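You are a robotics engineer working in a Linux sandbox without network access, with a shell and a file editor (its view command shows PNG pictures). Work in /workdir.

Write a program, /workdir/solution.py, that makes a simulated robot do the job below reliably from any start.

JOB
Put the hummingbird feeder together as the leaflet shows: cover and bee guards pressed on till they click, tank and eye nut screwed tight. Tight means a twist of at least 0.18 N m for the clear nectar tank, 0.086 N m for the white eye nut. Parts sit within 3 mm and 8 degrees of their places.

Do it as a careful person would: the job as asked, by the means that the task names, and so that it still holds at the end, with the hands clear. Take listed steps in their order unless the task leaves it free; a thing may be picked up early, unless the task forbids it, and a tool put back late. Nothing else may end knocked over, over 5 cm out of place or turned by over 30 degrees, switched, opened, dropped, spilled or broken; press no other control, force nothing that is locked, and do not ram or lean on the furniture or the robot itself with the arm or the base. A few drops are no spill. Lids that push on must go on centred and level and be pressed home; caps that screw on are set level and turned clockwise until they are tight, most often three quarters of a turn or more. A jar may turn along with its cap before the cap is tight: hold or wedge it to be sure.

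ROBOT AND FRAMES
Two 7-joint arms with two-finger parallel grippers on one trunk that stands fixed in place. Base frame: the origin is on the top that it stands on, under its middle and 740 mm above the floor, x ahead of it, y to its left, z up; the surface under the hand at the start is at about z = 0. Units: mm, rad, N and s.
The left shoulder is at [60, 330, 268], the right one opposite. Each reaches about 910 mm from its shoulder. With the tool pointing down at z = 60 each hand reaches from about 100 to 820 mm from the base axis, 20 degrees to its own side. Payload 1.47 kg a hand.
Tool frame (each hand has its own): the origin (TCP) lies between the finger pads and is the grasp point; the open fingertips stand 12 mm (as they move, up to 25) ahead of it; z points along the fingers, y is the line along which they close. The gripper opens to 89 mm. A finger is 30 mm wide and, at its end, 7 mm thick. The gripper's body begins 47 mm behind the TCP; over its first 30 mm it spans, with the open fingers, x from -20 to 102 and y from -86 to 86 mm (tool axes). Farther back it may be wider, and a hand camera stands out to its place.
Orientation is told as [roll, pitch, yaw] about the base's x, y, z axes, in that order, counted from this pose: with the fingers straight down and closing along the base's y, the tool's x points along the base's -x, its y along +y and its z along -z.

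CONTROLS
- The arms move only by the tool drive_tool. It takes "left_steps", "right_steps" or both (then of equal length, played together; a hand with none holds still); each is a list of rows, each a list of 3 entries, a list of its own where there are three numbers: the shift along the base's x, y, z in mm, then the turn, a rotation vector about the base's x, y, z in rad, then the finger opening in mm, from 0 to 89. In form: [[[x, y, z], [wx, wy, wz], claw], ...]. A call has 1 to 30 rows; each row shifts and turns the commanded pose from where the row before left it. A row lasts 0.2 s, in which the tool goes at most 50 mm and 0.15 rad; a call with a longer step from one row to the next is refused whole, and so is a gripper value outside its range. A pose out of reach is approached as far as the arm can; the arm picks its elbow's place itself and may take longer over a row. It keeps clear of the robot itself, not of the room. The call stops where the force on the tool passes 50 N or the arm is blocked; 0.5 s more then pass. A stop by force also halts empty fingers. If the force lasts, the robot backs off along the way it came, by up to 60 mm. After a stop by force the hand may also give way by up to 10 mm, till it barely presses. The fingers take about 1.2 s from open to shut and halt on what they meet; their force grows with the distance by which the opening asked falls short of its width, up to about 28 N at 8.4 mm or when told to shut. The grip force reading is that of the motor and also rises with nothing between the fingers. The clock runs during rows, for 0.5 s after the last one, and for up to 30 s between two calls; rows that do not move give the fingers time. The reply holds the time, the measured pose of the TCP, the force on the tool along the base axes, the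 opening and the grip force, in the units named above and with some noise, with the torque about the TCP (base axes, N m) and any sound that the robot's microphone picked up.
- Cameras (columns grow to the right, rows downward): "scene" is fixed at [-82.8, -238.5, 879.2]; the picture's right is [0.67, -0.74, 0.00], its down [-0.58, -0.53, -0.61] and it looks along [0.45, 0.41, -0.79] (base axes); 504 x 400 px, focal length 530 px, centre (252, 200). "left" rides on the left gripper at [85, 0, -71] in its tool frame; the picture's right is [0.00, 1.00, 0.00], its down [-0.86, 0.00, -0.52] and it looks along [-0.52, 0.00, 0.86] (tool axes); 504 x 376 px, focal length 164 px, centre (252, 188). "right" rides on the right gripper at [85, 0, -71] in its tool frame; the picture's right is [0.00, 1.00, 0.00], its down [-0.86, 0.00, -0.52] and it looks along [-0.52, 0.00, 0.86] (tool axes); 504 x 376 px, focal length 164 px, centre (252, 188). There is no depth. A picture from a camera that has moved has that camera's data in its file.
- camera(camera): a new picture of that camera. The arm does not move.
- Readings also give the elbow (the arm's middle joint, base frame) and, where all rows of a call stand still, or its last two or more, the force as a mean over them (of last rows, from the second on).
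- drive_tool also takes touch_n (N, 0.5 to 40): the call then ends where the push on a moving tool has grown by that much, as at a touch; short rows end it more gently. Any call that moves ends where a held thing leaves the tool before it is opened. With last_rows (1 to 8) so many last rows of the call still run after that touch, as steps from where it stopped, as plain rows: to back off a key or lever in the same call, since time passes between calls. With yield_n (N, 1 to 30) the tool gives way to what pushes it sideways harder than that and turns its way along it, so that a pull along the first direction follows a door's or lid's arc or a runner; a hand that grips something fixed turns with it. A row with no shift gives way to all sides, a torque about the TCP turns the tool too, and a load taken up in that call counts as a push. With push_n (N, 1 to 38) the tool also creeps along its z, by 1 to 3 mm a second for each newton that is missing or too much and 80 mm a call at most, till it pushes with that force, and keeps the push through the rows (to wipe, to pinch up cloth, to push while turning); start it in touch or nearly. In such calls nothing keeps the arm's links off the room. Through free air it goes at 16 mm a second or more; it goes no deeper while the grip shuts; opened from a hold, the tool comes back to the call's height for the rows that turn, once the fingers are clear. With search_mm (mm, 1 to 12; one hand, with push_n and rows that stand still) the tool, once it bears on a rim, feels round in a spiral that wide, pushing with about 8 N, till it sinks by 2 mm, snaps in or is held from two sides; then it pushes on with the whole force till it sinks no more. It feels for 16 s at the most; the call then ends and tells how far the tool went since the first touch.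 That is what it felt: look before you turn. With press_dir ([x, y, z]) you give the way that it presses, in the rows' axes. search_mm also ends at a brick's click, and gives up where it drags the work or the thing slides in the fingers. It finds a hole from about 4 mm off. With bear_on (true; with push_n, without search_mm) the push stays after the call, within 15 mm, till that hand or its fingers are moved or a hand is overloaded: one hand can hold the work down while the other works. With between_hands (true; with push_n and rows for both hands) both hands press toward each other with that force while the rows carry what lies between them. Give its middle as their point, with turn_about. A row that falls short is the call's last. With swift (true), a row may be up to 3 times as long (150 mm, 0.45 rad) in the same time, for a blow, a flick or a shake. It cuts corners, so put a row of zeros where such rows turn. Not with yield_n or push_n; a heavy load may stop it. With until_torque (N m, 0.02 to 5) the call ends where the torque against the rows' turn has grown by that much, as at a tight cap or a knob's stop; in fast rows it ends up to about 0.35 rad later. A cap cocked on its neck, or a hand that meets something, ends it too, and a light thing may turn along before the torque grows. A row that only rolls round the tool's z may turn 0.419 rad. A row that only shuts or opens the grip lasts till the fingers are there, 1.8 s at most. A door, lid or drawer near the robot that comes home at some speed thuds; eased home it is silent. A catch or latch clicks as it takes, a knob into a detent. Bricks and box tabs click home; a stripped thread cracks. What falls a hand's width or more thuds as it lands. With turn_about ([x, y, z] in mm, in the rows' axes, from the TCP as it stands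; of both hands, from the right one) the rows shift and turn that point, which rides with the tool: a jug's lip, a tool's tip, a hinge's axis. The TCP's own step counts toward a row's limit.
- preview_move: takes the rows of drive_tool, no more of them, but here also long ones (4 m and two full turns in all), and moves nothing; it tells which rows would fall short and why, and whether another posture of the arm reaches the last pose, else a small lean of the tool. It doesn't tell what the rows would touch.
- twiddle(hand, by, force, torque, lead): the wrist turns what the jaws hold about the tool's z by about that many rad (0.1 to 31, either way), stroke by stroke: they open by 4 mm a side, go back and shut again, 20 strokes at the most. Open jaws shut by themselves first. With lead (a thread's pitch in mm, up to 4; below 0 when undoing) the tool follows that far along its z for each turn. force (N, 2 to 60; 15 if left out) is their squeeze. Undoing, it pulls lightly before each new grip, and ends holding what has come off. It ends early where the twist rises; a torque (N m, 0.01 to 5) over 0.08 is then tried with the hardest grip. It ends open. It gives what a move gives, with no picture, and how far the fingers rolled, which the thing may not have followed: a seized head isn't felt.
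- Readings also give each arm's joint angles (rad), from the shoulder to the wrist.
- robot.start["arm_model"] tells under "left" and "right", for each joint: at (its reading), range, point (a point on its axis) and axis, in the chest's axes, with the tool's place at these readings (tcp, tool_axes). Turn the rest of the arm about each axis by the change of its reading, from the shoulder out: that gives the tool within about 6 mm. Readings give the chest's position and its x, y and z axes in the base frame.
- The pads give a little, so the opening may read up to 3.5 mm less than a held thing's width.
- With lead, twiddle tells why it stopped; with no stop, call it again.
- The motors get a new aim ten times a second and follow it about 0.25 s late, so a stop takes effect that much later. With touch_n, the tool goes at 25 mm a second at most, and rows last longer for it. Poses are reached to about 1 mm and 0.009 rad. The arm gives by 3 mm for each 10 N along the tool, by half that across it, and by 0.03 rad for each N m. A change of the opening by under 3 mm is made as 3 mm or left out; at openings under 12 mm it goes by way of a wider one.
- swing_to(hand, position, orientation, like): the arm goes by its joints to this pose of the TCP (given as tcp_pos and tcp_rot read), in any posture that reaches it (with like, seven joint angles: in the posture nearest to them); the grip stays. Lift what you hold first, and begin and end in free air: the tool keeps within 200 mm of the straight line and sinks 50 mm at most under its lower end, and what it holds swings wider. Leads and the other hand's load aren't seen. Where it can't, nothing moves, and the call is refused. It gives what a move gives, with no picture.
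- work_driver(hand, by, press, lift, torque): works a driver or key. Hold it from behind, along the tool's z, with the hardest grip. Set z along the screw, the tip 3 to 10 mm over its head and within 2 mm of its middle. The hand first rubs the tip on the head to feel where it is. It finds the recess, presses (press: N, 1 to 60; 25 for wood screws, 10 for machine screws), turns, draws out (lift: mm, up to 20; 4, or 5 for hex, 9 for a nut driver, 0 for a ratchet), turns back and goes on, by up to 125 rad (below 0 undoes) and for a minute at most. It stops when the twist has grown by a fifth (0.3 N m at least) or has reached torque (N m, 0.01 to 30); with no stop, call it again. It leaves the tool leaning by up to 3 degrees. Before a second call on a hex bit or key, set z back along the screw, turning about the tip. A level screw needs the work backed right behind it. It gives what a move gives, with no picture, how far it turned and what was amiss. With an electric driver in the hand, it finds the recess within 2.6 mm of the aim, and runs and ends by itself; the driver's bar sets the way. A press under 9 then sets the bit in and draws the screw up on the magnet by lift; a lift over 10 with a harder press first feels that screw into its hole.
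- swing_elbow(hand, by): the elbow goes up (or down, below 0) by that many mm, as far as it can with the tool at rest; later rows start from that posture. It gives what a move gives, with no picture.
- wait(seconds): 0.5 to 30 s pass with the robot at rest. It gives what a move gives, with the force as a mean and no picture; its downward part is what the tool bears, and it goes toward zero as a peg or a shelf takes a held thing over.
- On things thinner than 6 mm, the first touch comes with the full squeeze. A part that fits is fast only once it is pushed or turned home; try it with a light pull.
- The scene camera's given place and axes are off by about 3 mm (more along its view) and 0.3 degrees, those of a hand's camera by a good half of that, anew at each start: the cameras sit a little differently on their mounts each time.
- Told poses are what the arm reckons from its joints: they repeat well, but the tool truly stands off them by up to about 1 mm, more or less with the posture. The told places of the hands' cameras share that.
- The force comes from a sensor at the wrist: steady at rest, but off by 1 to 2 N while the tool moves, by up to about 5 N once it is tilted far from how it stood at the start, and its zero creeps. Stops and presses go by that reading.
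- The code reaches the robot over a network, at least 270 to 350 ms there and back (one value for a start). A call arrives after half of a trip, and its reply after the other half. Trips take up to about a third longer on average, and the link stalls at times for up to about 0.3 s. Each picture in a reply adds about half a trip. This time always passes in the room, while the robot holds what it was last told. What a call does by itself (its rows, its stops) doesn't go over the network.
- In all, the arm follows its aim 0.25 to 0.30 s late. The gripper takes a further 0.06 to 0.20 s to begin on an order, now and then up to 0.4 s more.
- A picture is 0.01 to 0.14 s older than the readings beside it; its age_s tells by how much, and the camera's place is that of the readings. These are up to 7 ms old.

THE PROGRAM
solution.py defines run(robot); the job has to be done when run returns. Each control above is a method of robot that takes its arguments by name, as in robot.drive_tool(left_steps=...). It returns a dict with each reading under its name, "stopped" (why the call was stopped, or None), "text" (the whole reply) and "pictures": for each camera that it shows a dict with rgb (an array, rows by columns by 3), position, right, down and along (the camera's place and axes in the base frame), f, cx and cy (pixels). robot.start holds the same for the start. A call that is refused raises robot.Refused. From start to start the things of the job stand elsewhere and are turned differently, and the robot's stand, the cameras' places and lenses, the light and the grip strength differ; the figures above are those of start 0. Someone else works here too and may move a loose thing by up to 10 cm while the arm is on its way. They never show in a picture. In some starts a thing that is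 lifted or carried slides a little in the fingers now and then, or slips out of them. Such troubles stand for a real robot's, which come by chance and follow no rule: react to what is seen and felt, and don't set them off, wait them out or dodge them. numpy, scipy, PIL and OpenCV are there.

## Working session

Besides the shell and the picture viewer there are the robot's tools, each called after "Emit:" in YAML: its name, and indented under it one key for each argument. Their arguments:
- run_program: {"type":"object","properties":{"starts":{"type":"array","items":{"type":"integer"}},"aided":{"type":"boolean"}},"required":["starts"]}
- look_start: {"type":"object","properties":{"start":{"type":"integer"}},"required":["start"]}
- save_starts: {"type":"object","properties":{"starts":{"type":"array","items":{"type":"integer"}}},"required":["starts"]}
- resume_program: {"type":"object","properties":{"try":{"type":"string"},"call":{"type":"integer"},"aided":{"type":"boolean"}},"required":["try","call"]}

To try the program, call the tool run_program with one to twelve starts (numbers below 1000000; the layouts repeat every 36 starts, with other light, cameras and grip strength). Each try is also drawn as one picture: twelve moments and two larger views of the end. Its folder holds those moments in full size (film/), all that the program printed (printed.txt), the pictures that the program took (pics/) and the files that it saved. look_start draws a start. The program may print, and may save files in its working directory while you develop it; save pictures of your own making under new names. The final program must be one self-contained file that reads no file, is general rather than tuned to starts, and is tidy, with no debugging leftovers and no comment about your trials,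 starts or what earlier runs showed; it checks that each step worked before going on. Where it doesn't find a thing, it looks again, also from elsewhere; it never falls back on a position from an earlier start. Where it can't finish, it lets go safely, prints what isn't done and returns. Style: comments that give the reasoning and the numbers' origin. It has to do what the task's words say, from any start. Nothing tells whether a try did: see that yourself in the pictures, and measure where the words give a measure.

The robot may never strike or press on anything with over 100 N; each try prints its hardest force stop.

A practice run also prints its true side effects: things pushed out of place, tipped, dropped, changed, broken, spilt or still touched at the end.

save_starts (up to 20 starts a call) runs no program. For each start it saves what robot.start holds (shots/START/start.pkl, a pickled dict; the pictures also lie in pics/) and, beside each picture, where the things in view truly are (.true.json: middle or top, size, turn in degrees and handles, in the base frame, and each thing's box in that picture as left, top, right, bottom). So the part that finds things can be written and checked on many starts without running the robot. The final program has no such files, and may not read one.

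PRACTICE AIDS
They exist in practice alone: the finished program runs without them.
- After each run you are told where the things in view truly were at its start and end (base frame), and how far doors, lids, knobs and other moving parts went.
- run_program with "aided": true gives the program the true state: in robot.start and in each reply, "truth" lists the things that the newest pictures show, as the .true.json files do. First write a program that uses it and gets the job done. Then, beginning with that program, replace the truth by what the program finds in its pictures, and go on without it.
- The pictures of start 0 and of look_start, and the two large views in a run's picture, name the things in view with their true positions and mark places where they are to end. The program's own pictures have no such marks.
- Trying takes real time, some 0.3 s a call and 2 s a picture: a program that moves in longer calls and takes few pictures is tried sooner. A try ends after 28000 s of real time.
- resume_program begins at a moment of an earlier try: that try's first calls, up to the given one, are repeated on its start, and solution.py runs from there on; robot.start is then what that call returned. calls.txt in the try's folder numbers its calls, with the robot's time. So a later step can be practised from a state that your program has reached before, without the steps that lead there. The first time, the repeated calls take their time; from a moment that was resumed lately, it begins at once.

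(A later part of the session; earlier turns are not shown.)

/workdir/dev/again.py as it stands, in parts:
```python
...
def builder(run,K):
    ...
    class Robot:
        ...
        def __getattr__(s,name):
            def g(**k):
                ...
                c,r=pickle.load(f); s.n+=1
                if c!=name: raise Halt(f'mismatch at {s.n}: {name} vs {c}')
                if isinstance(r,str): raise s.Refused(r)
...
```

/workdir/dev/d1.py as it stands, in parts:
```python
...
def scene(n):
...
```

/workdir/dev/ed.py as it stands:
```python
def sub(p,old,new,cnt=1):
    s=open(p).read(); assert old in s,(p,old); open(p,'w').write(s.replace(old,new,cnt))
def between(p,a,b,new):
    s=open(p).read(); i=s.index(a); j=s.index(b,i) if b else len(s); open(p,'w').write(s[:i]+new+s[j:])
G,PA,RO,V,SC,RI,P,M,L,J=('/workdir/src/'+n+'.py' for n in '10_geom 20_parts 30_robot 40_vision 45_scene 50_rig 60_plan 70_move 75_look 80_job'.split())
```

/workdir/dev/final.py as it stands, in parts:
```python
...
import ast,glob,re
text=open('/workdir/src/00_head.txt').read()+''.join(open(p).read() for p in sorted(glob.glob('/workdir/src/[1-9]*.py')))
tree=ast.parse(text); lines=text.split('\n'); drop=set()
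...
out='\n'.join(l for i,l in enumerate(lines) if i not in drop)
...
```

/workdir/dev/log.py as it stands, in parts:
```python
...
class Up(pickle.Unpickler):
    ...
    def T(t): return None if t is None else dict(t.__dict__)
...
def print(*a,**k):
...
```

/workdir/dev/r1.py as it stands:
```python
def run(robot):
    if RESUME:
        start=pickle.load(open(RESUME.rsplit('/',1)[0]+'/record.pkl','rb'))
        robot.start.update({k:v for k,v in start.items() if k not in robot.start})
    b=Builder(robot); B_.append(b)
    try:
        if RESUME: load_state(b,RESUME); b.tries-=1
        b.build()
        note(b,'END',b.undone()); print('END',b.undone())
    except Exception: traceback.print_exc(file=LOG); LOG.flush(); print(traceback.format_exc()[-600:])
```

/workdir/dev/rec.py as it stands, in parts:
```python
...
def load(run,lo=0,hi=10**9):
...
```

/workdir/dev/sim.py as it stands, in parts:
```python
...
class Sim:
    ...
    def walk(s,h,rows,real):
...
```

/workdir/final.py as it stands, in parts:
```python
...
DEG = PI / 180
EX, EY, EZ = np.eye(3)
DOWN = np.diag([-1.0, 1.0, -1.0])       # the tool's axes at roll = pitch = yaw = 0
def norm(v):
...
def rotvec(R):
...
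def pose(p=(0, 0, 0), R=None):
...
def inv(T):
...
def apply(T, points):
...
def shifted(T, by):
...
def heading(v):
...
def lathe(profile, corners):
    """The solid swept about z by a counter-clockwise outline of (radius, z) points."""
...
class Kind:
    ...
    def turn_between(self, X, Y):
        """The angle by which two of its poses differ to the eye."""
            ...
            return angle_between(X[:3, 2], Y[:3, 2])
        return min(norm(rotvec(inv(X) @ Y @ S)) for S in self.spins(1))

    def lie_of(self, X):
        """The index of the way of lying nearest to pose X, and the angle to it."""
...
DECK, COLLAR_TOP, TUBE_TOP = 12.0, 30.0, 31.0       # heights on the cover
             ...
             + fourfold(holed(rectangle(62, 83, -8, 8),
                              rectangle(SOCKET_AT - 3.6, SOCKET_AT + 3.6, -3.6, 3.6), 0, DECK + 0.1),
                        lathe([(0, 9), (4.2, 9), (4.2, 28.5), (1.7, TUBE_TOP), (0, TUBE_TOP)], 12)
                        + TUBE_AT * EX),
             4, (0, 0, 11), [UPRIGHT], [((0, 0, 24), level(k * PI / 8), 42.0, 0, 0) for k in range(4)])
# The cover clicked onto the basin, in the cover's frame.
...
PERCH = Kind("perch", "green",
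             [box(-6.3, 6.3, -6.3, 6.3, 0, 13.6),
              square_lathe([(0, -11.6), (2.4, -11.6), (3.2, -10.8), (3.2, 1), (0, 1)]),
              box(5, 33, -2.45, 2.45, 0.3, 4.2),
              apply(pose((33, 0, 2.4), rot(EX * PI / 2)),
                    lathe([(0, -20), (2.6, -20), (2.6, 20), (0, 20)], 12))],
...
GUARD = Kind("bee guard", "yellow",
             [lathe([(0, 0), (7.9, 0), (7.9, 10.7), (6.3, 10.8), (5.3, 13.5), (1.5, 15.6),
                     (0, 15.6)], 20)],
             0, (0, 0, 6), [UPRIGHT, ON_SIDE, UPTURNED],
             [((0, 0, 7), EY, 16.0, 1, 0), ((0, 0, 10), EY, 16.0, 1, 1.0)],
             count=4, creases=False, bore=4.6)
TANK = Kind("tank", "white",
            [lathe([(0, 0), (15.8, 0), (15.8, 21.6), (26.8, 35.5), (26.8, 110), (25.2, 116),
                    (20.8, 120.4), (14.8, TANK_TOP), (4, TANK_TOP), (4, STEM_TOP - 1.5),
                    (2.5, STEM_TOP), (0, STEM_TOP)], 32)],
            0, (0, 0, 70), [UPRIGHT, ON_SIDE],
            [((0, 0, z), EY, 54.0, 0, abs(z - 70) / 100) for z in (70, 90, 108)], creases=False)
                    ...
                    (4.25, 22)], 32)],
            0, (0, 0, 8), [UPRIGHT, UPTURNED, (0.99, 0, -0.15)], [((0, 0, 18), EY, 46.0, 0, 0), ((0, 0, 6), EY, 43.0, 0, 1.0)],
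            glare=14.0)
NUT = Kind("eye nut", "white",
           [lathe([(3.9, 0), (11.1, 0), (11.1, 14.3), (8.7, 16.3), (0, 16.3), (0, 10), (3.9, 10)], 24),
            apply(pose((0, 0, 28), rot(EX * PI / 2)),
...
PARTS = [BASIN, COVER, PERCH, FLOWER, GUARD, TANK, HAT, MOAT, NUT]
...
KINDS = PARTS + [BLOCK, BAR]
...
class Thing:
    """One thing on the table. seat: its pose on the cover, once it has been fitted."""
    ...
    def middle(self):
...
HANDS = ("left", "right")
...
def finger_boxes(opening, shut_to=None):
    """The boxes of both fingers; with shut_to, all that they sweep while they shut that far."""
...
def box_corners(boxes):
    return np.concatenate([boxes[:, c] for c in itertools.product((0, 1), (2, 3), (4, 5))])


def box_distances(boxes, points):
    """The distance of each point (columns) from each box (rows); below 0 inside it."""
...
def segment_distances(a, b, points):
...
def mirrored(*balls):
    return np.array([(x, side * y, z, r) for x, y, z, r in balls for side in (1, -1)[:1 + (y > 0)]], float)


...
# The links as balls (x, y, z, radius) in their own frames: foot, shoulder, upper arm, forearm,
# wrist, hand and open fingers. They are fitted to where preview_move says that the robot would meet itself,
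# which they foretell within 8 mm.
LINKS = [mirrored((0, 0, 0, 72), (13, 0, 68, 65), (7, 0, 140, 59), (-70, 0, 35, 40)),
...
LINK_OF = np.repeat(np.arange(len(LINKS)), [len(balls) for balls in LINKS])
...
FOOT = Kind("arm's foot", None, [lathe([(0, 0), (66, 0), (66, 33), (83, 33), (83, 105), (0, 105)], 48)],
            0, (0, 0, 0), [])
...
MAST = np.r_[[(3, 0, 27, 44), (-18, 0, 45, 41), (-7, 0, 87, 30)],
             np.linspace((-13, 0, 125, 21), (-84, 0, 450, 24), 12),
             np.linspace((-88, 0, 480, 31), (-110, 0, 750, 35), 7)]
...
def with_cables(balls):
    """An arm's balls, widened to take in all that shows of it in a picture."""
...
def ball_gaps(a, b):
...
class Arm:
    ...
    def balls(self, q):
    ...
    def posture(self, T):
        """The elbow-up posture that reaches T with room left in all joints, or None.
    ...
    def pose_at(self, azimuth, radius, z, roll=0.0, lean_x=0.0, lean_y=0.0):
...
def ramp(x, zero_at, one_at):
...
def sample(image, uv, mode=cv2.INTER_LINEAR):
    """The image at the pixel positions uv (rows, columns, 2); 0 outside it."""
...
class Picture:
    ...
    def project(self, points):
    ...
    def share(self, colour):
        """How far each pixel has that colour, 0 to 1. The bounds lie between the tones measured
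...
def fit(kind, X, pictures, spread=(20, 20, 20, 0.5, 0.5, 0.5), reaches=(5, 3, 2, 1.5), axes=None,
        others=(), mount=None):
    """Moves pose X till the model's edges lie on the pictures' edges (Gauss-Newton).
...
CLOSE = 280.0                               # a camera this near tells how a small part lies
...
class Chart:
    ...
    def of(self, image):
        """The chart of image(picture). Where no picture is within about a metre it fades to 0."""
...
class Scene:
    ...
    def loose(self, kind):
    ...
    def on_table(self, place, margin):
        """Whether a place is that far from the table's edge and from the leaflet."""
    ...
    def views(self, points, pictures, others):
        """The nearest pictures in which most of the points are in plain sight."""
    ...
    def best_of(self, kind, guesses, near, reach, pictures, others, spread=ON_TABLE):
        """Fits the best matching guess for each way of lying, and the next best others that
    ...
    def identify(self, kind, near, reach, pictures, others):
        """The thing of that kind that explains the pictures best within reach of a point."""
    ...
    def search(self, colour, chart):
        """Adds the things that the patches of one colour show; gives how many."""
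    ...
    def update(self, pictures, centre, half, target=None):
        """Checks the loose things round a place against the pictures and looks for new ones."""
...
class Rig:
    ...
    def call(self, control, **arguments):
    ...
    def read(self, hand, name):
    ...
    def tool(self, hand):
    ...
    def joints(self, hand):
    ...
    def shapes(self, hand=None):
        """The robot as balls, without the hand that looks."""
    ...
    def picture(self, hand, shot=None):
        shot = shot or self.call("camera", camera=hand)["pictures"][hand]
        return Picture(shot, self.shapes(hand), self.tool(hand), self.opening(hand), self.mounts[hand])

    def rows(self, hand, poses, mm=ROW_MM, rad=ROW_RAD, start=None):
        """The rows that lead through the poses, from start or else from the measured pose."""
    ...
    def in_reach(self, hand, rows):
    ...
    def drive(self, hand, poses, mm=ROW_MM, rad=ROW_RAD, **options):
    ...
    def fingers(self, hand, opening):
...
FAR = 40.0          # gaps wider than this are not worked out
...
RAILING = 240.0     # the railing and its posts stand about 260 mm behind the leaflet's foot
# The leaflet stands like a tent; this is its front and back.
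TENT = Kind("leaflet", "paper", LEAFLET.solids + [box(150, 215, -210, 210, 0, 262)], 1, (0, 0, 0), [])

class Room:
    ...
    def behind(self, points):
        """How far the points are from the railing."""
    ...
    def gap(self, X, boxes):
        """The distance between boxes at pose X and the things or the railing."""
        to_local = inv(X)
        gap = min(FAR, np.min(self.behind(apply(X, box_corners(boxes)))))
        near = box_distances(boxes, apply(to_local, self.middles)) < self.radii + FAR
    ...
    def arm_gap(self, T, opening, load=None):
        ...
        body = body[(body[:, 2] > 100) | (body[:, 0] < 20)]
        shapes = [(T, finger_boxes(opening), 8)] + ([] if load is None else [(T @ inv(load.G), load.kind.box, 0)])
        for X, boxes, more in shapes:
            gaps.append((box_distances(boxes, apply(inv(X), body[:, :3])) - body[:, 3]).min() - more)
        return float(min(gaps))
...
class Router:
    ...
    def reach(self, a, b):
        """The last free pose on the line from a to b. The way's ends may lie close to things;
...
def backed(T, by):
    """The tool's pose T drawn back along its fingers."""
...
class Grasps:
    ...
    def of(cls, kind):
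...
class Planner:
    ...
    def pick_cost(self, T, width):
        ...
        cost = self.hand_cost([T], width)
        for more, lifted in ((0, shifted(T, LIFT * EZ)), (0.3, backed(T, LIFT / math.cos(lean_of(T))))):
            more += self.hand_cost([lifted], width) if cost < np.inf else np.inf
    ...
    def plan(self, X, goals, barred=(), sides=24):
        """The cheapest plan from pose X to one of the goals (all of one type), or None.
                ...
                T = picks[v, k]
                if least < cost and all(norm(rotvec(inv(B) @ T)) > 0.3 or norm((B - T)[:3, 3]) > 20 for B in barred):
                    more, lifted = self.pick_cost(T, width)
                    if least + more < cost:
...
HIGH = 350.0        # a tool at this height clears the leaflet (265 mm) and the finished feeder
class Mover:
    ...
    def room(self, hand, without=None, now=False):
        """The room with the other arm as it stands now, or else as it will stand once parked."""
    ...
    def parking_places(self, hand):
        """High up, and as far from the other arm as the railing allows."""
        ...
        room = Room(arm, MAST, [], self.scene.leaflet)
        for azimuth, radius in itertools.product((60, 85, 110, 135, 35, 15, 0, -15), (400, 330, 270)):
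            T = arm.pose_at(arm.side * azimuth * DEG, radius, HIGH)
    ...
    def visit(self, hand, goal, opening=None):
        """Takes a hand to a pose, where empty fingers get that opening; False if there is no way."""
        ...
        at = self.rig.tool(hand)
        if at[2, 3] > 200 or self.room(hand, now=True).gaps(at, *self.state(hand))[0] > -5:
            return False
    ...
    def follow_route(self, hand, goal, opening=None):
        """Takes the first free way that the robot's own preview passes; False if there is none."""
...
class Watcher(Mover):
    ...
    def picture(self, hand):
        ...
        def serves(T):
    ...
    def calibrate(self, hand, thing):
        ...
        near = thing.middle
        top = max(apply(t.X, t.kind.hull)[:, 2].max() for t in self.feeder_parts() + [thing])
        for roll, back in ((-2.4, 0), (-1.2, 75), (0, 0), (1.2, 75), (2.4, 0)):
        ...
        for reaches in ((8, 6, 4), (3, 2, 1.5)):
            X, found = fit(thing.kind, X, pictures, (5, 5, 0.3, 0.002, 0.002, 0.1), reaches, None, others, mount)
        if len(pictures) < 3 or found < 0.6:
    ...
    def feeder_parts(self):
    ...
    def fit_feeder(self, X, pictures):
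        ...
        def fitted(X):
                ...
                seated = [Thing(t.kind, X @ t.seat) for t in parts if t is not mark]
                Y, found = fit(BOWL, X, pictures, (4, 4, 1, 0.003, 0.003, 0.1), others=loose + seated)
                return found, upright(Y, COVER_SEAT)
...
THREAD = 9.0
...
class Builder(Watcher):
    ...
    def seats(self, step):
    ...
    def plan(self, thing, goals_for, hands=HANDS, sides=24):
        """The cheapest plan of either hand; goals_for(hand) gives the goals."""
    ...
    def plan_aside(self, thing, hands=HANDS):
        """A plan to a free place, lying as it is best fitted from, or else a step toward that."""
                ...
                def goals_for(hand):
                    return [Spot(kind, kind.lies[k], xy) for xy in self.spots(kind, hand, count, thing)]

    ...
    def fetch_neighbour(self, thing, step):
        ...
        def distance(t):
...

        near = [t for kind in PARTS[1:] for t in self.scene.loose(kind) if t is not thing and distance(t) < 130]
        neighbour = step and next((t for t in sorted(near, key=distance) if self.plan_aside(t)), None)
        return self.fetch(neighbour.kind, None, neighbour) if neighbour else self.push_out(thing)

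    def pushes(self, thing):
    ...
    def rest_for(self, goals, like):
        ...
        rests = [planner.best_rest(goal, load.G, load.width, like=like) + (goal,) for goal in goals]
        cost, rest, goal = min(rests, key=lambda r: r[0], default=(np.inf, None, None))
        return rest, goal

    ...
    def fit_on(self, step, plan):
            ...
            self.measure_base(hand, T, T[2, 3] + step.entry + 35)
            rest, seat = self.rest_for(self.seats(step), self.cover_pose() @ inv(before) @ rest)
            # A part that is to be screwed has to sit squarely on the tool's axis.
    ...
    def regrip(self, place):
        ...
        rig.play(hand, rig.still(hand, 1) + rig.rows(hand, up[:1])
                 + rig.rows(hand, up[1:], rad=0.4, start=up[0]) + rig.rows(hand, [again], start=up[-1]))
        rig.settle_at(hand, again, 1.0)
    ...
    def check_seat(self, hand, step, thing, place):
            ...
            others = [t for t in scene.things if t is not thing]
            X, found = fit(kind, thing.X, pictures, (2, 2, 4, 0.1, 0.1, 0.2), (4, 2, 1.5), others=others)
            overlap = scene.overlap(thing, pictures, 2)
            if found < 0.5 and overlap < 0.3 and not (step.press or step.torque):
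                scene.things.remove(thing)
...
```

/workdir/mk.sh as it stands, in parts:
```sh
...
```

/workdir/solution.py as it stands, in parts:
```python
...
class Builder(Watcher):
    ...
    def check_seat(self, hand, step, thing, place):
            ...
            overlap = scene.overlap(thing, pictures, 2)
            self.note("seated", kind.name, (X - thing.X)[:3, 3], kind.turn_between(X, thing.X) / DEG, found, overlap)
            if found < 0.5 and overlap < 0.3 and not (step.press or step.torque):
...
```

```bash
cd /workdir; cat src/45_scene.py; sed -n '143,147p;288,312p' src/40_vision.py; sed -n 156,160p src/10_geom.py
```

```text
# ======================================================================================
# What lies where
# ======================================================================================

ON_TABLE = (5, 5, 1.0, 0.01, 0.01, 0.3)     # how far a lying thing may be off its guessed pose
ANY_WAY = (5, 5, 5, 0.3, 0.3, 0.3)          # the same for one that is propped up on another
BELIEVED, CLEAR = 0.3, 0.5                  # ratings: it is there; its pose is beyond doubt
CLOSE = 280.0                               # a camera this near tells how a small part lies
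TABLE_MIDDLE = np.array([350.0, 0, 0])      # of what the two arms reach
PROBES = np.array([(1, 0, 0), (-1, 0, 0), (0, 1, 0), (0, -1, 0), (0, 0, 0.5)])
ALL_WAYS = [unit(d) for d in itertools.product((-1, 0, 1), repeat=3) if any(d)]


class Chart:
    """A square of the table seen from above; each place is taken mostly from the nearest picture."""

    def __init__(self, pictures, leaflet, centre, half, cell, z=10.0):
        self.pictures, self.cell = pictures, cell
        ticks = np.arange(-half, half, cell)
        x, y = np.meshgrid(centre[0] + ticks, centre[1] + ticks)
        self.places = np.stack([x, y, np.full(x.shape, z)], -1)
        self.pixels = [p.project(self.places).astype(np.float32) for p in pictures]
        self.weights = [sample(p.open_view(leaflet), uv)
                        * (500 / np.linalg.norm(self.places - p.eye, axis=-1)) ** 4
                        for p, uv in zip(pictures, self.pixels)]

    def of(self, image):
        """The chart of image(picture). Where no picture is within about a metre it fades to 0."""
        return (sum(sample(image(p), uv) * w for p, uv, w in zip(self.pictures, self.pixels, self.weights))
                / np.maximum(sum(self.weights), 0.1))

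    def patches(self, mask):
        """The connected patches of a mask, each as the places that it covers."""
        count, labels = cv2.connectedComponents(mask.astype(np.uint8))
        places, labels = self.places[labels > 0], labels[labels > 0]
        return [places[labels == k] for k in range(1, count)]


class Scene:
    """The things on the table, kept up to date from the pictures."""

    def __init__(self):
        self.things, self.leaflet = [], None
        self.log = []
        self.table = None
        self.hints = []             # (colour, place) of patches that no thing accounts for

    def loose(self, kind):
        return [t for t in self.things if t.kind is kind and t.seat is None]

    def missing(self):
        have = [t.kind for t in self.things]
        have += [BASIN, COVER] * have.count(BOWL)
        return [kind for kind in KINDS if have.count(kind) < kind.count]

    def chart_table(self, pictures):
        """The leaflet stands square on the table. From the place before it, the table goes on in
        each direction till there is a row with hardly any grey in it."""
        X = pose(TABLE_MIDDLE) if self.leaflet is None else self.leaflet @ pose((-250, 0, 0))
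        for _ in range(2):      # the second time the pictures know which grey is the table's
            chart = Chart(pictures, self.leaflet, X[:3, 3], 1200, 10.0)
            grey = chart.of(lambda p: p.share("table")) > 0.6
            xy = apply(inv(X), chart.places)[..., :2]
            # Parts and the arms' feet can cover two thirds of a short row, and half of a long one.
            low, high = np.array([-350.0, -250]), np.array([450.0, 250])
            for k, least in ((1, 0.15), (0, 0.33)):
                band = (xy[..., 1 - k] > low[1 - k]) & (xy[..., 1 - k] < high[1 - k])
                rows = np.round(xy[..., k][band] / 12).astype(int) + 150
                share = np.bincount(rows, grey[band], 301) / (np.bincount(rows, None, 301) + 1)
                bare = np.nonzero(share < least)[0] - 150
                low[k], high[k] = 12 * (bare[bare < 0].max() + 1), 12 * (bare[bare >= 0].min() - 1)
            self.table = Table(X, low, high)
            for picture in pictures:
                picture.table = self.table
                picture.cache = {key: image for key, image in picture.cache.items() if key[0] == "open"}

    def on_table(self, place, margin):
        """Whether a place is that far from the table's edge and from the leaflet."""
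        if self.table.inside(place) < margin:
            return False
        if self.leaflet is not None:
            x, y, _ = apply(inv(self.leaflet), place)
            if x > 15 - margin and abs(y) < 205 + margin:
                return False
        return True

    def views(self, points, pictures, others):
        """The nearest pictures in which most of the points are in plain sight."""
        out, middle = [], points.mean(0)
        for picture in sorted(pictures, key=lambda p: norm(p.eye - middle)):
            if len(out) == 3 or (len(out) == 2 and norm(picture.eye - middle) > 1.5 * norm(out[0].eye - middle)):
                break
            seen = sample(picture.open_view(self.leaflet), picture.project(points)[None])[0] > 0.5
            for t in others:
                if (t.middle[2] > middle[2] + 15
                        and segment_distances(picture.eye, middle, t.middle[None])[0] < t.kind.radius):
                    seen &= picture.depth(t.kind.mesh, t.X, points - picture.eye) > 0.9
            if seen.mean() > 0.5:
                out.append(picture)
        return out

    def masks(self, kind, near, pictures, others):
        """Each picture with the pixels that show neither the robot nor another known thing."""
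        out = []
        for picture in pictures:
            mask = picture.open_view(self.leaflet)
            for t in others:
                if norm(t.middle - near) < t.kind.radius + kind.radius + 60:
                    shown = 1 if t.kind.colour == kind.colour else picture.share(t.kind.colour)
                    mask = mask * (1 - picture.silhouette([t], 0) * shown)
            out.append((picture, mask))
        return out

    def overlap(self, thing, pictures, reach):
        """How well a known thing's outline lies on its colour, within reach of its place."""
        others = [t for t in self.things if t is not thing]
        masks = self.masks(thing.kind, thing.middle, pictures, others)
        return match(thing.kind, [thing.X], thing.middle, reach, masks)[0][0]

    def rate(self, kind, X, pictures, others, spread=ON_TABLE):
        """Fits a pose and rates it, 0 to 1, by its overlap with its colour and the edges found."""
        X, found = fit(kind, X, pictures, spread, (3, 2, 1.5), others=others)
        thing = Thing(kind, X)
        masks = self.masks(kind, thing.middle, pictures, others)
        overlap = match(kind, [X], thing.middle, 0, masks)[0][0]
        thing.rating = found * overlap
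        thing.range = min(norm(p.eye - thing.middle) for p in pictures)
        low = apply(X, kind.hull)[:, 2].min()
        if abs(low) < 4:        # heights are seen less exactly than that; it lies on the table
            thing.X = shifted(X, -low * EZ)
        if low > 2.5 and spread is ON_TABLE:        # it can hardly float, so it may lie otherwise
            thing.rating -= 0.05
        if kind.bore:       # its outline is much the same either way up, and it is seldom upturned
            errors = np.array([shading_error(kind, X, picture) for picture in pictures])
            thing.rating -= 0.4 * np.maximum(errors - 0.2, 0).mean() + 0.1 * (X[2, 2] < -0.5)
        thing.marks = (round(overlap, 2), round(found, 2), len(pictures))
        return thing

    def best_of(self, kind, guesses, near, reach, pictures, others, spread=ON_TABLE):
        """Fits the best matching guess for each way of lying, and the next best others that
        differ from those; gives their ratings."""
        ranked = match(kind, guesses, near, reach, self.masks(kind, near, pictures, others))
        good = [X for score, X in ranked if score >= max(0.25, 0.8 * ranked[0][0])]
        tried = list({kind.lie_of(X)[0]: X for X in good[::-1]}.values())
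        for X in good:
            if len(tried) < 4 and all(kind.turn_between(X, Y) > 0.4 for Y in tried):
                tried.append(X)
        return [self.rate(kind, X, pictures, others, spread) for X in tried]

    def identify(self, kind, near, reach, pictures, others):
        """The thing of that kind that explains the pictures best within reach of a point."""
        guesses = guesses_for(kind, near)
        near = apply(guesses[-1], kind.middle)
        views = self.views(near + 0.5 * kind.radius * PROBES, pictures, others)
        if not views:
            return None
        found = self.best_of(kind, guesses, near, reach, views, others)
        if (kind.radius < 35 and len(views) > 1 and norm(views[0].eye - near) < CLOSE
                and all(t.rating < CLEAR for t in found)):
            found += self.propped_up(kind, near, reach, views, others)
        # From afar, where they can't be told apart, the usual way of lying is the likelier.
        return max(found, key=lambda t: t.rating + 0.1 * (t.range > CLOSE and kind.lie_of(t.X)[0] == 0),
                   default=None)

    def standing_tank(self, near, pictures):
        """A standing tank is so tall that its patch on the chart lies far from its foot, which is
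        where charts at several heights agree. It stands on the table or 5 mm higher, in the block."""
        charts = [Chart(pictures, self.leaflet, near, 200, 4.0, z) for z in (40, 75, 110)]
        white = np.min([chart.of(lambda p: p.share("white")) for chart in charts], 0)
        x, y, _ = charts[0].places.reshape(-1, 3)[cv2.blur(white, (9, 9)).argmax()]
        X = pose((x, y, 3))
        near = apply(X, TANK.middle)
        views = self.views(near + 0.5 * TANK.radius * PROBES, pictures, self.things)
        return self.best_of(TANK, [X], near, 20, views, self.things, (5, 5, 3, 0.02, 0.02, 0.01)) if views else []

    def stand_tank(self):
        """Its foot is hard to see, so the height of a standing tank is taken from what it is on."""
        for tank in self.loose(TANK):
            if tank.X[2, 2] > 0.99 and tank.X[2, 3] < 10:
                held = any(norm((t.middle - tank.middle)[:2]) < 20 for t in self.loose(BLOCK))
                tank.X = shifted(tank.X, (5 * held - tank.X[2, 3]) * EZ)

    def propped_up(self, kind, near, reach, views, others):
        """Tries all ways of lying, at the height where the views' patches of colour coincide."""
        best, masks = (0.0, near), self.masks(kind, near, views, others)
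        images = [p.share(kind.colour) * mask for p, mask in masks]
        for z in np.arange(6, 60, 3.0):
            chart = Chart(views, self.leaflet, near, kind.radius + 15, 1.5, z)
            both = np.min([sample(image, uv) for image, uv in zip(images, chart.pixels)], 0)
            if both.sum() > best[0]:
                best = (both.sum(), np.tensordot(both, chart.places, 2) / both.sum())
        if best[0] < 20:
            return []
        guesses = [shifted(X, best[1] - apply(X, kind.middle))
                   for X in guesses_for(kind, near, kind.lies + ALL_WAYS)]
        found = self.best_of(kind, guesses, best[1], min(reach, 10), views, others, ANY_WAY)
        for thing in found:
            thing.rating -= 0.05        # more freedom fits a little better in any case
        return found

    def confirm(self, thing, pictures, anew=False):
        """Measures a known thing again if the pictures are good enough; forgets it if it is gone."""
        kind, others = thing.kind, [t for t in self.things if t is not thing]
        views = self.views(thing.middle + 0.5 * kind.radius * PROBES, pictures, others)
        if not views:
            return
        distance = norm(views[0].eye - thing.middle)
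        if not anew and (len(views) < 2 or distance > 0.8 * thing.range):
            if distance > 450 or self.overlap(thing, views, 3) > 0.25:
                return
        lying = kind.lie_of(thing.X)[1] < 0.1
        found = [self.rate(kind, thing.X, views, others, ON_TABLE if lying else ANY_WAY)]
        if anew or thing.range > CLOSE or found[0].rating < max(CLEAR, 0.85 * thing.rating):
            found.append(self.identify(kind, thing.middle, 10, views, others))
        best = max((t for t in found if t is not None), key=lambda t: t.rating)
        if best.rating < BELIEVED:
            self.things.remove(thing)
        else:
            thing.X, thing.rating, thing.range = best.X, best.rating, best.range
            thing.marks = best.marks

    def seeds(self, colour, chart):
        """(Middle, radius) of the patches of a colour that no known thing accounts for."""
        known = [t for t in self.things if t.kind.colour == colour or "wood" == colour
                 or (t.kind.colour, colour) == ("wood", "white")]
        mask = chart.of(lambda p: p.share(colour) * (1 - p.silhouette(known, 2))) > 0.35
        mask = cv2.morphologyEx(mask.astype(np.uint8), cv2.MORPH_CLOSE, np.ones((3, 3), np.uint8))
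        least = 0.3 * min(kind.radius for kind in KINDS if kind.colour == colour)
        seeds = [(patch.mean(0), chart.cell * math.sqrt(len(patch) / PI)) for patch in chart.patches(mask)]
        return [(near, size) for near, size in seeds if least < size < 130 and self.on_table(near, 12)]

    def search(self, colour, chart):
        """Adds the things that the patches of one colour show; gives how many."""
        found, before = [], len(self.things)
        for near, size in self.seeds(colour, chart):
            self.hints.append((colour, near))
            found += [self.identify(kind, near, 6 + size, chart.pictures, self.things) for kind in KINDS
                      if kind.colour == colour and 0.2 * kind.radius < size < 2 * kind.radius + 3]
            if colour in ("white", "wood") and size > 12 and TANK in self.missing():
                found += self.standing_tank(near, chart.pictures)
        # Parts in the feeder are no loose ones, even where it has turned unseen.
        seated = [t for t in self.things if t.seat is not None]
        found = [t for t in found if t is not None and sum(s.kind is t.kind for s in seated) < t.kind.count
                 and all(norm((s.middle - t.middle)[:2]) > 15 for s in seated if s.kind is t.kind)]
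        self.log += found

        def belief(thing):      # one too many of a kind needs better proof
            return thing.rating - 0.2 * (thing.kind not in self.missing())

        while found and belief(max(found, key=belief)) > BELIEVED:
            best = max(found, key=belief)
            self.things.append(best)
            found = [t for t in found if norm((t.middle - best.middle)[:2])
                     > 0.5 * (t.kind.radius + best.kind.radius)]
        return len(self.things) - before

    def update(self, pictures, centre, half, target=None):
        """Checks the loose things round a place against the pictures and looks for new ones."""
        for thing in sorted(self.things, key=lambda t: t is not target):
            if (thing.seat is None and thing.kind is not BOWL
                    and norm((thing.middle - centre)[:2]) < half + thing.kind.radius):
                self.confirm(thing, pictures, thing is target)
        chart = Chart(pictures, self.leaflet, centre, half, 1.5 if half < 300 else 3.0)
        for _ in range(3):      # things that touch make one patch and come to light in turn
            self.hints = []
            if not sum([self.search(c, chart) for c in ("wood", "red", "white", "green", "yellow")]):
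                break
        for kind in KINDS:      # where there are too many, the barely believed ones are false
            doubtful = sorted(self.loose(kind), key=lambda t: t.rating)
            for thing in doubtful[:max(0, sum(t.kind is kind for t in self.things) - kind.count)]:
                if thing.rating < BELIEVED + 0.1 and not thing.moved:
                    self.things.remove(thing)
        self.stand_tank()
            if colour == "yellow":
                return ramp(b, 0.4, 0.65) * ramp(a, 0.6, 0.45) * ramp(a, -0.12, 0.0)
            if colour == "white":
                return ramp(light, 0.22, 0.45) * ramp(np.abs(a), 0.25, 0.15) * ramp(a + b, 0.25, 0.16)
            if colour == "wood":        # in a bright picture its top is burnt out to white
    slide = int(round(reach / cell))
    clouds = np.array([apply(X, kind.fine) for X in guesses])
    ring = np.ones((2 * round(max(4, 0.2 * min(kind.radius, 70)) / cell) + 1,) * 2, np.uint8)
    patch = cv2.getStructuringElement(cv2.MORPH_ELLIPSE, (2 * round(kind.glare / 2 / cell) + 1,) * 2)
    totals = np.zeros((len(guesses), 3, 2 * slide + 1, 2 * slide + 1), np.float32)
    for picture, usable in views:
        # Both the picture and the guesses are cast from the camera onto the plane at height z.
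        eye = picture.eye
        scale = (eye[2] - z) / np.maximum(eye[2] - clouds[..., 2:], 0.4 * (eye[2] - z))
        cells = np.round((eye[:2] + (clouds[..., :2] - eye[:2]) * scale - near[:2]) / cell).astype(int)
        half = int(np.abs(cells).max()) + len(ring) // 2 + 1
        ticks = np.arange(-half - slide, half + slide + 1) * cell
        x, y = np.meshgrid(near[0] + ticks, near[1] + ticks)
        uv = picture.project(np.stack([x, y, np.full(x.shape, z)], -1))
        known = sample(usable, uv)
        colour = cv2.morphologyEx(sample(picture.share(kind.colour), uv) * known,
                                  cv2.MORPH_CLOSE, patch) * known
        for total, spots in zip(totals, cells + half):
            shape = np.zeros((2 * half + 1,) * 2, np.float32)
            shape[spots[:, 1], spots[:, 0]] = 1
            shape = cv2.erode(cv2.dilate(shape, SQUARE, anchor=(0, 0)), SQUARE, anchor=(1, 1))
            total += np.array([cv2.matchTemplate(image, template, cv2.TM_CCORR) for image, template in
                               ((colour, shape), (known, shape),
                                (colour, cv2.dilate(shape, ring) - shape))]) / shape.sum()
    both, seen, beside = totals.transpose(1, 0, 2, 3)
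        self.normals = cross / np.maximum(2 * self.areas, 1e-12)[:, None]
        # The hair-thin rings that close a solid at its axis are no edges.
        width = np.linalg.norm(q[:, 1] - q[:, 0], axis=1) + np.linalg.norm(q[:, 2] - q[:, 3], axis=1)
        self.real = width > 0.3
        keep = self.real[sides].all(1)
```

```bash
cd /workdir; rm -rf /tmp/src_prewrap; cp -r src /tmp/src_prewrap; cat > /tmp/wrap.py <<'E'
import glob,io,tokenize
F={p.split('/')[-1][:2]:p for p in glob.glob('/workdir/src/[1-9]*.py')}
L={k:open(p).read().split('\n') for k,p in F.items()}
def stack(text):
    st=[]; line=1
    try:
        for t in tokenize.generate_tokens(io.StringIO(text).readline):
            if t.type==tokenize.OP and t.string in '([{': st.append(t.end[1])
            elif t.type==tokenize.OP and t.string in ')]}': st.pop()
    except tokenize.TokenError: pass
    return st
def br(key,before,extra=0):
    k,n=key.split(':'); n=int(n)-1; s=L[k][n]; i=s.rindex(before) if s.count(before)==1 else None
    assert i is not None,(key,s.count(before))
    st=stack('\n'.join(L[k][:n]+[s[:i]])); assert st,key
    L[k][n]=s[:i].rstrip()+'\n'+' '*(st[-1]+extra)+s[i:]
def re_(key,text,count=1):
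    k,n=key.split(':'); n=int(n)-1; s=L[k][n]; ind=s[:len(s)-len(s.lstrip())]
    L[k][n]='\n'.join(ind+l if l else l for l in text.split('\n'))
    for j in range(1,count): L[k][n+j]='#DROP'
def rp(key,old,new):
    k,n=key.split(':'); n=int(n)-1; assert L[k][n].count(old)==1,key; L[k][n]=L[k][n].replace(old,new)
re_('10:158','width = (np.linalg.norm(q[:, 1] - q[:, 0], axis=1)\n         + np.linalg.norm(q[:, 2] - q[:, 3], axis=1))')
br('20:120','0, DECK + 0.1')
br('20:123','[((0, 0, 24)')
br('20:165','[((0, 0, 18)')
br('20:168','(3.9, 10)]')
br('30:69','for side')
re_('30:77','# wrist, hand and open fingers. They are fitted to where preview_move says that the robot would\n# meet itself, which they foretell within 8 mm.',2)
br('30:92','[lathe(')
re_('30:167','rest_of_k = branch * np.sqrt(np.maximum(1 - k * k, 0))\nu = k[:, None] * e1 + rest_of_k[:, None] * np.cross(d, e1)'.replace('rest_of_k','across'))
re_('40:146','return (ramp(light, 0.22, 0.45) * ramp(np.abs(a), 0.25, 0.15)\n        * ramp(a + b, 0.25, 0.16))')
br('40:291','(2 * round(kind.glare')
re_('40:297','cast = eye[:2] + (clouds[..., :2] - eye[:2]) * scale\ncells = np.round((cast - near[:2]) / cell).astype(int)')
re_('40:309','pairs = (colour, shape), (known, shape), (colour, cv2.dilate(shape, ring) - shape)\ntotal += np.array([cv2.matchTemplate(*p, cv2.TM_CCORR) for p in pairs]) / shape.sum()',3)
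re_('45:17','"""A square of the table from above; each place is taken mostly from the nearest picture."""')
re_('45:31','layers = zip(self.pictures, self.pixels, self.weights)\nreturn (sum(sample(image(p), uv) * weight for p, uv, weight in layers)')
re_('45:46','#DROP'); L['45'][45]='#DROP'; L['45'][137]='#DROP'; L['45'][221]='#DROP'; L['45'][246]='#DROP'
re_('45:77','picture.cache = {key: v for key, v in picture.cache.items() if key[0] == "open"}')
re_('45:93','distance = norm(picture.eye - middle)\nif len(out) == 3 or (len(out) == 2 and distance > 1.5 * norm(out[0].eye - middle)):')
re_('45:97','off_line = segment_distances(picture.eye, middle, t.middle[None])[0]\nif t.middle[2] > middle[2] + 15 and off_line < t.kind.radius:',2)
re_('45:164','return max(found, default=None,\n           key=lambda t: t.rating + 0.1 * (t.range > CLOSE and kind.lie_of(t.X)[0] == 0))',2)
re_('45:168','"""A standing tank is so tall that its patch on the chart lies far from its foot, which is\nwhere charts at several heights agree. It stands on the table, or 5 mm up in the block."""',2)
re_('45:176','spread = (5, 5, 3, 0.02, 0.02, 0.01)\nreturn self.best_of(TANK, [X], near, 20, views, self.things, spread) if views else []')
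re_('45:204','"""Measures a known thing again if the pictures are good enough; drops it if it is gone."""'.replace('drops it if it is gone','forgets one that is gone').replace('Measures a known thing again if the pictures are good enough','Measures a known thing again where the pictures allow'))
br('45:231','for patch in')
br('45:232','if least <')
re_('45:239','found += [self.identify(kind, near, 6 + size, chart.pictures, self.things)\n          for kind in KINDS')
re_('45:245','found = [t for t in found\n         if t is not None and sum(s.kind is t.kind for s in seated) < t.kind.count\n         and all(norm((s.middle - t.middle)[:2]) > 15 for s in seated if s.kind is t.kind)]',2)
re_('45:268','colours = "wood", "red", "white", "green", "yellow"\nif not sum(self.search(colour, chart) for colour in colours):')
re_('50:40','return np.concatenate(\n    [MAST] + [with_cables(arm.balls(self.joints(h)))[(LINK_OF < 5) | (h != hand)]\n              for h, arm in self.arms.items()])',2)
br('50:45','self.mounts[hand])')
br('50:58','for _ in')
br('60:11','1, (0, 0, 0), [])')
re_('60:15','"""All that an arm, its hand and its load must keep clear of. fixed: the rest of the robot."""')
re_('60:19','feet = [Thing(FOOT, pose(arm.shoulder * (1, side, 0))) for side in (1, -1)]\nself.things = list(things) + feet')
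re_('60:27','if self.leaflet is None:\n    return np.inf\nreturn RAILING - apply(inv(self.leaflet), points)[..., 0]')
re_('60:38','doubt = 10 * (thing.kind is TENT)\ngap = min(gap, box_distances(boxes[near[:, k]], cloud).min() - doubt)')
br('60:55','(self.behind(')
re_('60:58','near = ball_gaps(links, np.c_[self.middles, self.radii]) < FAR + 15\nfor k in np.nonzero(near.any(0))[0]:')
re_('60:64','shapes = [(T, finger_boxes(opening), 8)]\nif load is not None:\n    shapes.append((T @ inv(load.G), load.kind.box, 0))')
re_('60:66','to_middles = box_distances(boxes, apply(inv(X), body[:, :3]))\ngaps.append((to_middles - body[:, 3]).min() - more)')
re_('60:310','"""The hand and grasp that take a part (tool poses: pick, lifted), and where it is let go."""')
br('60:358','(0.3, backed')
re_('60:441','if least < cost and all(norm(rotvec(inv(B) @ T)) > 0.3\n                        or norm((B - T)[:3, 3]) > 20 for B in barred):')
re_('70:88','high_up = arm.pose_at(azimuth, np.clip(radius, 330, 550), HIGH + 90, roll)\nif not self.follow_route(hand, high_up):')
re_('70:93','angles = Rotation.from_matrix(T[:3, :3] @ DOWN).as_euler("xyz")\ntry:\n    rig.call("swing_to", hand=hand, position=T[:3, 3].tolist(),\n             orientation=angles.tolist(), like=arm.posture(T).tolist())',3)
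br('70:113','(400, 330, 270)')
re_('70:121','places = itertools.islice(self.parking_places(hand), 5)\nif any(self.follow_route(hand, T) for T in places):')
re_('70:125','"""Takes a hand to a pose, where empty fingers get that opening; False: there is no way."""')
br('70:151','*self.state')
re_('75:37','now, then = (views[0].project(apply(Z, kind.cloud)) for Z in (Y, X))\nmoved = np.linalg.norm(now - then, axis=1).mean()')
re_('75:102','beside = (shifted(T, flat @ (x, y, 0)) for x, y in offsets)\nyield from itertools.islice(((U, T) for U in beside if serves(U)), 1)',2)
re_('75:106','"""Two or more close pictures of a place of that size; past: things that may hide it."""')
re_('75:142','R = arm.pose_at(heading(near - arm.shoulder), 0, 0, roll)[:3, :3]\nfor z in top + np.array([80, 130, 200]):\n    T = pose((near[0], near[1], z), R) @ pose((-back, 0, 0))',3)
br('75:152','reaches, None')
re_('75:182','colour = picture.share(kind.colour) * usable\nscores += sample(colour, picture.project(places)).mean(1)')
br('75:193','others=loose')
re_('75:224','return (bool(views)\n        and fit(PERCH, perch.X, views, spread, (3, 2, 1.5), others=others)[1] < 0.55)')
br('80:13','press=0')
br('80:93','for S in')
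re_('80:107','"""How far places lie from the things and from the room kept round feeder and feet."""')
re_('80:111','local = apply(inv(thing.X), places)\nfree = np.minimum(free, box_distances(thing.kind.box, local)[0])')
re_('80:117','"""Free places on the table that both this hand and the feeder\'s nearer hand reach."""')
re_('80:119','x, y = np.meshgrid(np.arange(100, 800, 20.0), np.arange(-800, 800, 20.0))\nplaces = np.c_[x.ravel(), y.ravel(), np.zeros(x.size)]',2)
re_('80:124','cost = (np.maximum(size + 90 - free, 0) + 0.5 * strain\n        + 0.05 * np.linalg.norm(places - feeder, axis=1))')
br('80:150','key=lambda')
br('80:154','for xy in')
re_('80:173','some = [hand for hand in some if hand in hands]\ndirect = direct or self.plan(thing, lambda _: self.seats(step), some)')
re_('80:194','plans = ((t, (looked.get(t) in HANDS and self.plan_for(t, step, [looked[t]]))\n          or self.plan_for(t, step)) for t in things)',2)
re_('80:220','near = [t for kind in PARTS[1:] for t in self.scene.loose(kind)\n        if t is not thing and distance(t) < 130]\nnear.sort(key=distance)\nneighbour = step and next((t for t in near if self.plan_aside(t)), None)',2)
re_('80:225','"""The ways to push a part toward open table, best first: hand, tool pose, shift."""')
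re_('80:231','path = (shifted(thing.X, way * k / 5) for k in range(1, 6))\nif (self.scene.on_table(thing.middle + way, thing.kind.radius + 15)\n        and all(room.gap(X, thing.kind.box) > least for X in path)):',2)
re_('80:243','if (self.visit(hand, backed(T, 30))\n        and rig.in_reach(hand, rig.rows(hand, [T, shifted(T, way)]))):')
re_('80:263','if not (self.visit(hand, before)\n        and rig.in_reach(hand, rig.rows(hand, [plan.pick, plan.lifted]))):')
re_('80:299','lowest_pose = shifted(at, (T[2, 3] - below - at[2, 3]) * EZ)\nstopped = rig.drive(hand, [lowest_pose], mm=1.5, touch_n=force)'.replace('lowest_pose','end'))
br('80:328','key=lambda')
br('80:345','or self.room')
br('80:360','self.feeder_parts()')
re_('80:394','"""Screws or presses the load home, lets go and checks it; False: not on its thread."""')
re_('80:404','if ((step.kind is GUARD and not self.clicked())\n        or (step.torque and self.last_heard() == "pop")):')
re_('80:540','still_high = rig.tool(hand)[2, 3] > T[2, 3] + THREAD / 2\nif best > step.torque and len(zeros) == 1 and still_high:')
br('80:577','+ rig.rows(hand, [again]')
br('80:618','others=others')
for k,p in F.items(): open(p,'w').write('\n'.join(l for l in L[k] if l!='#DROP'))
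E
python3 /tmp/wrap.py && cat > src/00_head.txt <<'E'
"""Puts the hummingbird feeder together in the leaflet's order: cover, perches, flowers, bee
guards, tank, rain hat, ant moat, eye nut.

The hand cameras chart the table, and models of the parts are fitted to the pictures. Each part
is measured again from close by just before it is taken, and again in the hand. One that lies the
wrong way, or out of reach of the hand at the feeder, is first set down better. Holes are found by
touch, clicks by ear, and the twist of the screwed parts is read from the wrist's sensor. After
each part a look checks its seat; what has slipped, fallen or been moved is looked for anew.

The parts' and the robot's sizes were measured in pictures. Costs are in units of one's own: about
1 for an easy grasp, 3.5 for taking a part once more.
"""

E
sed -i 's/Costs are in units of one.s own: about/Costs only rank the choices: about/' src/00_head.txt; python3 dev/final.py; awk 'length>100 {print FNR": "$0}' final.py; diff -u -r /tmp/src_prewrap src | grep "^[+]" | grep -v "^+++" | sed -n 1,75p
```

```text
3004 lines; 0 too long; ['            r, g, b = cv2.split(np.log(rgb / table))', '            return r - g, g - b, b * max(1.0, 0.55 / math.log(261 / table[2]))']
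+"""Puts the hummingbird feeder together in the leaflet's order: cover, perches, flowers, bee
+guards, tank, rain hat, ant moat, eye nut.
+
+The hand cameras chart the table, and models of the parts are fitted to the pictures. Each part
+is measured again from close by just before it is taken, and again in the hand. One that lies the
+wrong way, or out of reach of the hand at the feeder, is first set down better. Holes are found by
+touch, clicks by ear, and the twist of the screwed parts is read from the wrist's sensor. After
+each part a look checks its seat; what has slipped, fallen or been moved is looked for anew.
+
+The parts' and the robot's sizes were measured in pictures. Costs only rank the choices: about
+1 for an easy grasp, 3.5 for taking a part once more.
+"""
+
+        width = (np.linalg.norm(q[:, 1] - q[:, 0], axis=1)
+                 + np.linalg.norm(q[:, 2] - q[:, 3], axis=1))
+                              rectangle(SOCKET_AT - 3.6, SOCKET_AT + 3.6, -3.6, 3.6),
+                              0, DECK + 0.1),
+             4, (0, 0, 11), [UPRIGHT],
+             [((0, 0, 24), level(k * PI / 8), 42.0, 0, 0) for k in range(4)])
+            0, (0, 0, 8), [UPRIGHT, UPTURNED, (0.99, 0, -0.15)],
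+            [((0, 0, 18), EY, 46.0, 0, 0), ((0, 0, 6), EY, 43.0, 0, 1.0)],
+           [lathe([(3.9, 0), (11.1, 0), (11.1, 14.3), (8.7, 16.3), (0, 16.3), (0, 10),
+                   (3.9, 10)], 24),
+    return np.array([(x, side * y, z, r) for x, y, z, r in balls
+                     for side in (1, -1)[:1 + (y > 0)]], float)
+# wrist, hand and open fingers. They are fitted to where preview_move says that the robot would
+# meet itself, which they foretell within 8 mm.
+FOOT = Kind("arm's foot", None,
+            [lathe([(0, 0), (66, 0), (66, 33), (83, 33), (83, 105), (0, 105)], 48)],
+        across = branch * np.sqrt(np.maximum(1 - k * k, 0))
+        u = k[:, None] * e1 + across[:, None] * np.cross(d, e1)
+                return (ramp(light, 0.22, 0.45) * ramp(np.abs(a), 0.25, 0.15)
+                        * ramp(a + b, 0.25, 0.16))
+    patch = cv2.getStructuringElement(cv2.MORPH_ELLIPSE,
+                                      (2 * round(kind.glare / 2 / cell) + 1,) * 2)
+        cast = eye[:2] + (clouds[..., :2] - eye[:2]) * scale
+        cells = np.round((cast - near[:2]) / cell).astype(int)
+            pairs = (colour, shape), (known, shape), (colour, cv2.dilate(shape, ring) - shape)
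+            total += np.array([cv2.matchTemplate(*p, cv2.TM_CCORR) for p in pairs]) / shape.sum()
+    """A square of the table from above; each place is taken mostly from the nearest picture."""
+        layers = zip(self.pictures, self.pixels, self.weights)
+        return (sum(sample(image(p), uv) * weight for p, uv, weight in layers)
+                picture.cache = {key: v for key, v in picture.cache.items() if key[0] == "open"}
+            distance = norm(picture.eye - middle)
+            if len(out) == 3 or (len(out) == 2 and distance > 1.5 * norm(out[0].eye - middle)):
+                off_line = segment_distances(picture.eye, middle, t.middle[None])[0]
+                if t.middle[2] > middle[2] + 15 and off_line < t.kind.radius:
+        return max(found, default=None,
+                   key=lambda t: t.rating + 0.1 * (t.range > CLOSE and kind.lie_of(t.X)[0] == 0))
+        where charts at several heights agree. It stands on the table, or 5 mm up in the block."""
+        spread = (5, 5, 3, 0.02, 0.02, 0.01)
+        return self.best_of(TANK, [X], near, 20, views, self.things, spread) if views else []
+        """Measures a known thing again where the pictures allow; forgets one that is gone."""
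+        seeds = [(patch.mean(0), chart.cell * math.sqrt(len(patch) / PI))
+                 for patch in chart.patches(mask)]
+        return [(near, size) for near, size in seeds
+                if least < size < 130 and self.on_table(near, 12)]
+            found += [self.identify(kind, near, 6 + size, chart.pictures, self.things)
+                      for kind in KINDS
+        found = [t for t in found
+                 if t is not None and sum(s.kind is t.kind for s in seated) < t.kind.count
+            colours = "wood", "red", "white", "green", "yellow"
+            if not sum(self.search(colour, chart) for colour in colours):
+        return np.concatenate(
+            [MAST] + [with_cables(arm.balls(self.joints(h)))[(LINK_OF < 5) | (h != hand)]
+                      for h, arm in self.arms.items()])
+        return Picture(shot, self.shapes(hand), self.tool(hand), self.opening(hand),
+                       self.mounts[hand])
+        return [[(np.asarray(by, float) / count).tolist(), [0, 0, 0], self.asked[hand]]
+                for _ in range(count)]
+TENT = Kind("leaflet", "paper", LEAFLET.solids + [box(150, 215, -210, 210, 0, 262)],
+            1, (0, 0, 0), [])
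+    """All that an arm, its hand and its load must keep clear of. fixed: the rest of the robot."""
+        feet = [Thing(FOOT, pose(arm.shoulder * (1, side, 0))) for side in (1, -1)]
+        self.things = list(things) + feet
```

```bash
cd /workdir; cat > dev/replay.py <<'E'
# python3 dev/replay.py FILE RUN: feeds a run's recorded replies through a program; prints a hash of its calls
import sys,pickle,hashlib,cv2,numpy as np,time
path,runname=sys.argv[1:3]
f=open(f'/workdir/runs/{runname}/record.pkl','rb'); H=hashlib.md5()
def unpack(r):
    r=dict(r); r['pictures']={k:dict(v,rgb=cv2.imdecode(v['rgb'],-1)) for k,v in r['pictures'].items()}; return r
class Halt(BaseException): pass
class Robot:
    class Refused(Exception): pass
    start=unpack(pickle.load(f)); n=0
    def __getattr__(s,name):
        def g(**k):
            c,r=pickle.load(f); s.n+=1; H.update(repr((name,sorted(k.items()))).encode())
            if c!=name: raise Halt(f'mismatch at {s.n}: {name} vs {c}')
            if isinstance(r,str): raise s.Refused(r)
            return unpack(r)
        return g
ns={}; exec(compile(open(path).read(),path,'exec'),ns); R=Robot(); t=time.time()
try: ns['run'](R)
except Halt as e: print(e)
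print(path,R.n,H.hexdigest(),round(time.time()-t),'s')
E
cat /tmp/src_prewrap/[1-9]*.py > /tmp/old.py
(timeout 570 python3 dev/replay.py final.py 042_start42 & timeout 570 python3 dev/replay.py /tmp/old.py 042_start42; wait)
python3 - <<'E'
# names that are defined but never used
import ast,collections,re
t=open('/workdir/final.py').read(); tree=ast.parse(t)
words=collections.Counter(re.findall(r'[A-Za-z_]\w*',t))
names=set()
for n in ast.walk(tree):
    if isinstance(n,(ast.FunctionDef,ast.ClassDef)): names.add(n.name)
    if isinstance(n,ast.Attribute) and isinstance(n.ctx,ast.Store): names.add(n.attr)
    if isinstance(n,ast.Name) and isinstance(n.ctx,ast.Store): names.add(n.id)
    if isinstance(n,ast.alias): names.add(n.asname or n.name)
print('once:',[n for n in names if words[n]==1])
for fn in ast.walk(tree):
    if isinstance(fn,ast.FunctionDef):
        st={n.id for n in ast.walk(fn) if isinstance(n,ast.Name) and isinstance(n.ctx,ast.Store)}|{a.arg for a in fn.args.args}
        ld={n.id for n in ast.walk(fn) if isinstance(n,ast.Name) and isinstance(n.ctx,ast.Load)}
        u=st-ld-{'_','self'}
        if u: print(fn.name,u)
E
```

```text
Trouble: the eye nut has slipped out.
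The feeder is put together.
final.py 1094 40fb5b837a686ebfd16a7cf99f607f02 174 s
Trouble: the eye nut has slipped out.
The feeder is put together.
/tmp/old.py 1094 40fb5b837a686ebfd16a7cf99f607f02 174 s
once: []
match {'total'}
options {'G', 'width'}
rest_for {'cost'}
fit_on {'seat'}
check_seat {'X'}
```

```bash
cd /workdir; python3 - <<'E'
exec(open('dev/ed.py').read())
sub(J,'''        cost, rest, goal = min(rests, key=lambda r: r[0], default=(np.inf, None, None))
        return rest, goal''','''        return min(rests, key=lambda r: r[0], default=(np.inf, None, None))[1:]''')
sub(J,'''            rest, seat = self.rest_for(''','''            rest, _ = self.rest_for(''')
sub(J,'''            X, found = fit(kind, thing.X, pictures, (2, 2, 4, 0.1, 0.1, 0.2), (4, 2, 1.5),
                           others=others)
''','''            spread = (2, 2, 4, 0.1, 0.1, 0.2)
            found = fit(kind, thing.X, pictures, spread, (4, 2, 1.5), others=others)[1]
''')
sub(J,'''self.note("seated", kind.name, (X - thing.X)[:3, 3], kind.turn_between(X, thing.X) / DEG, found, overlap)''','''self.note("seated", kind.name, found, overlap)''')
E
python3 dev/final.py; ./mk.sh
```

```text
3003 lines; 0 too long; ['            r, g, b = cv2.split(np.log(rgb / table))', '            return r - g, g - b, b * max(1.0, 0.55 / math.log(261 / table[2]))']
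```

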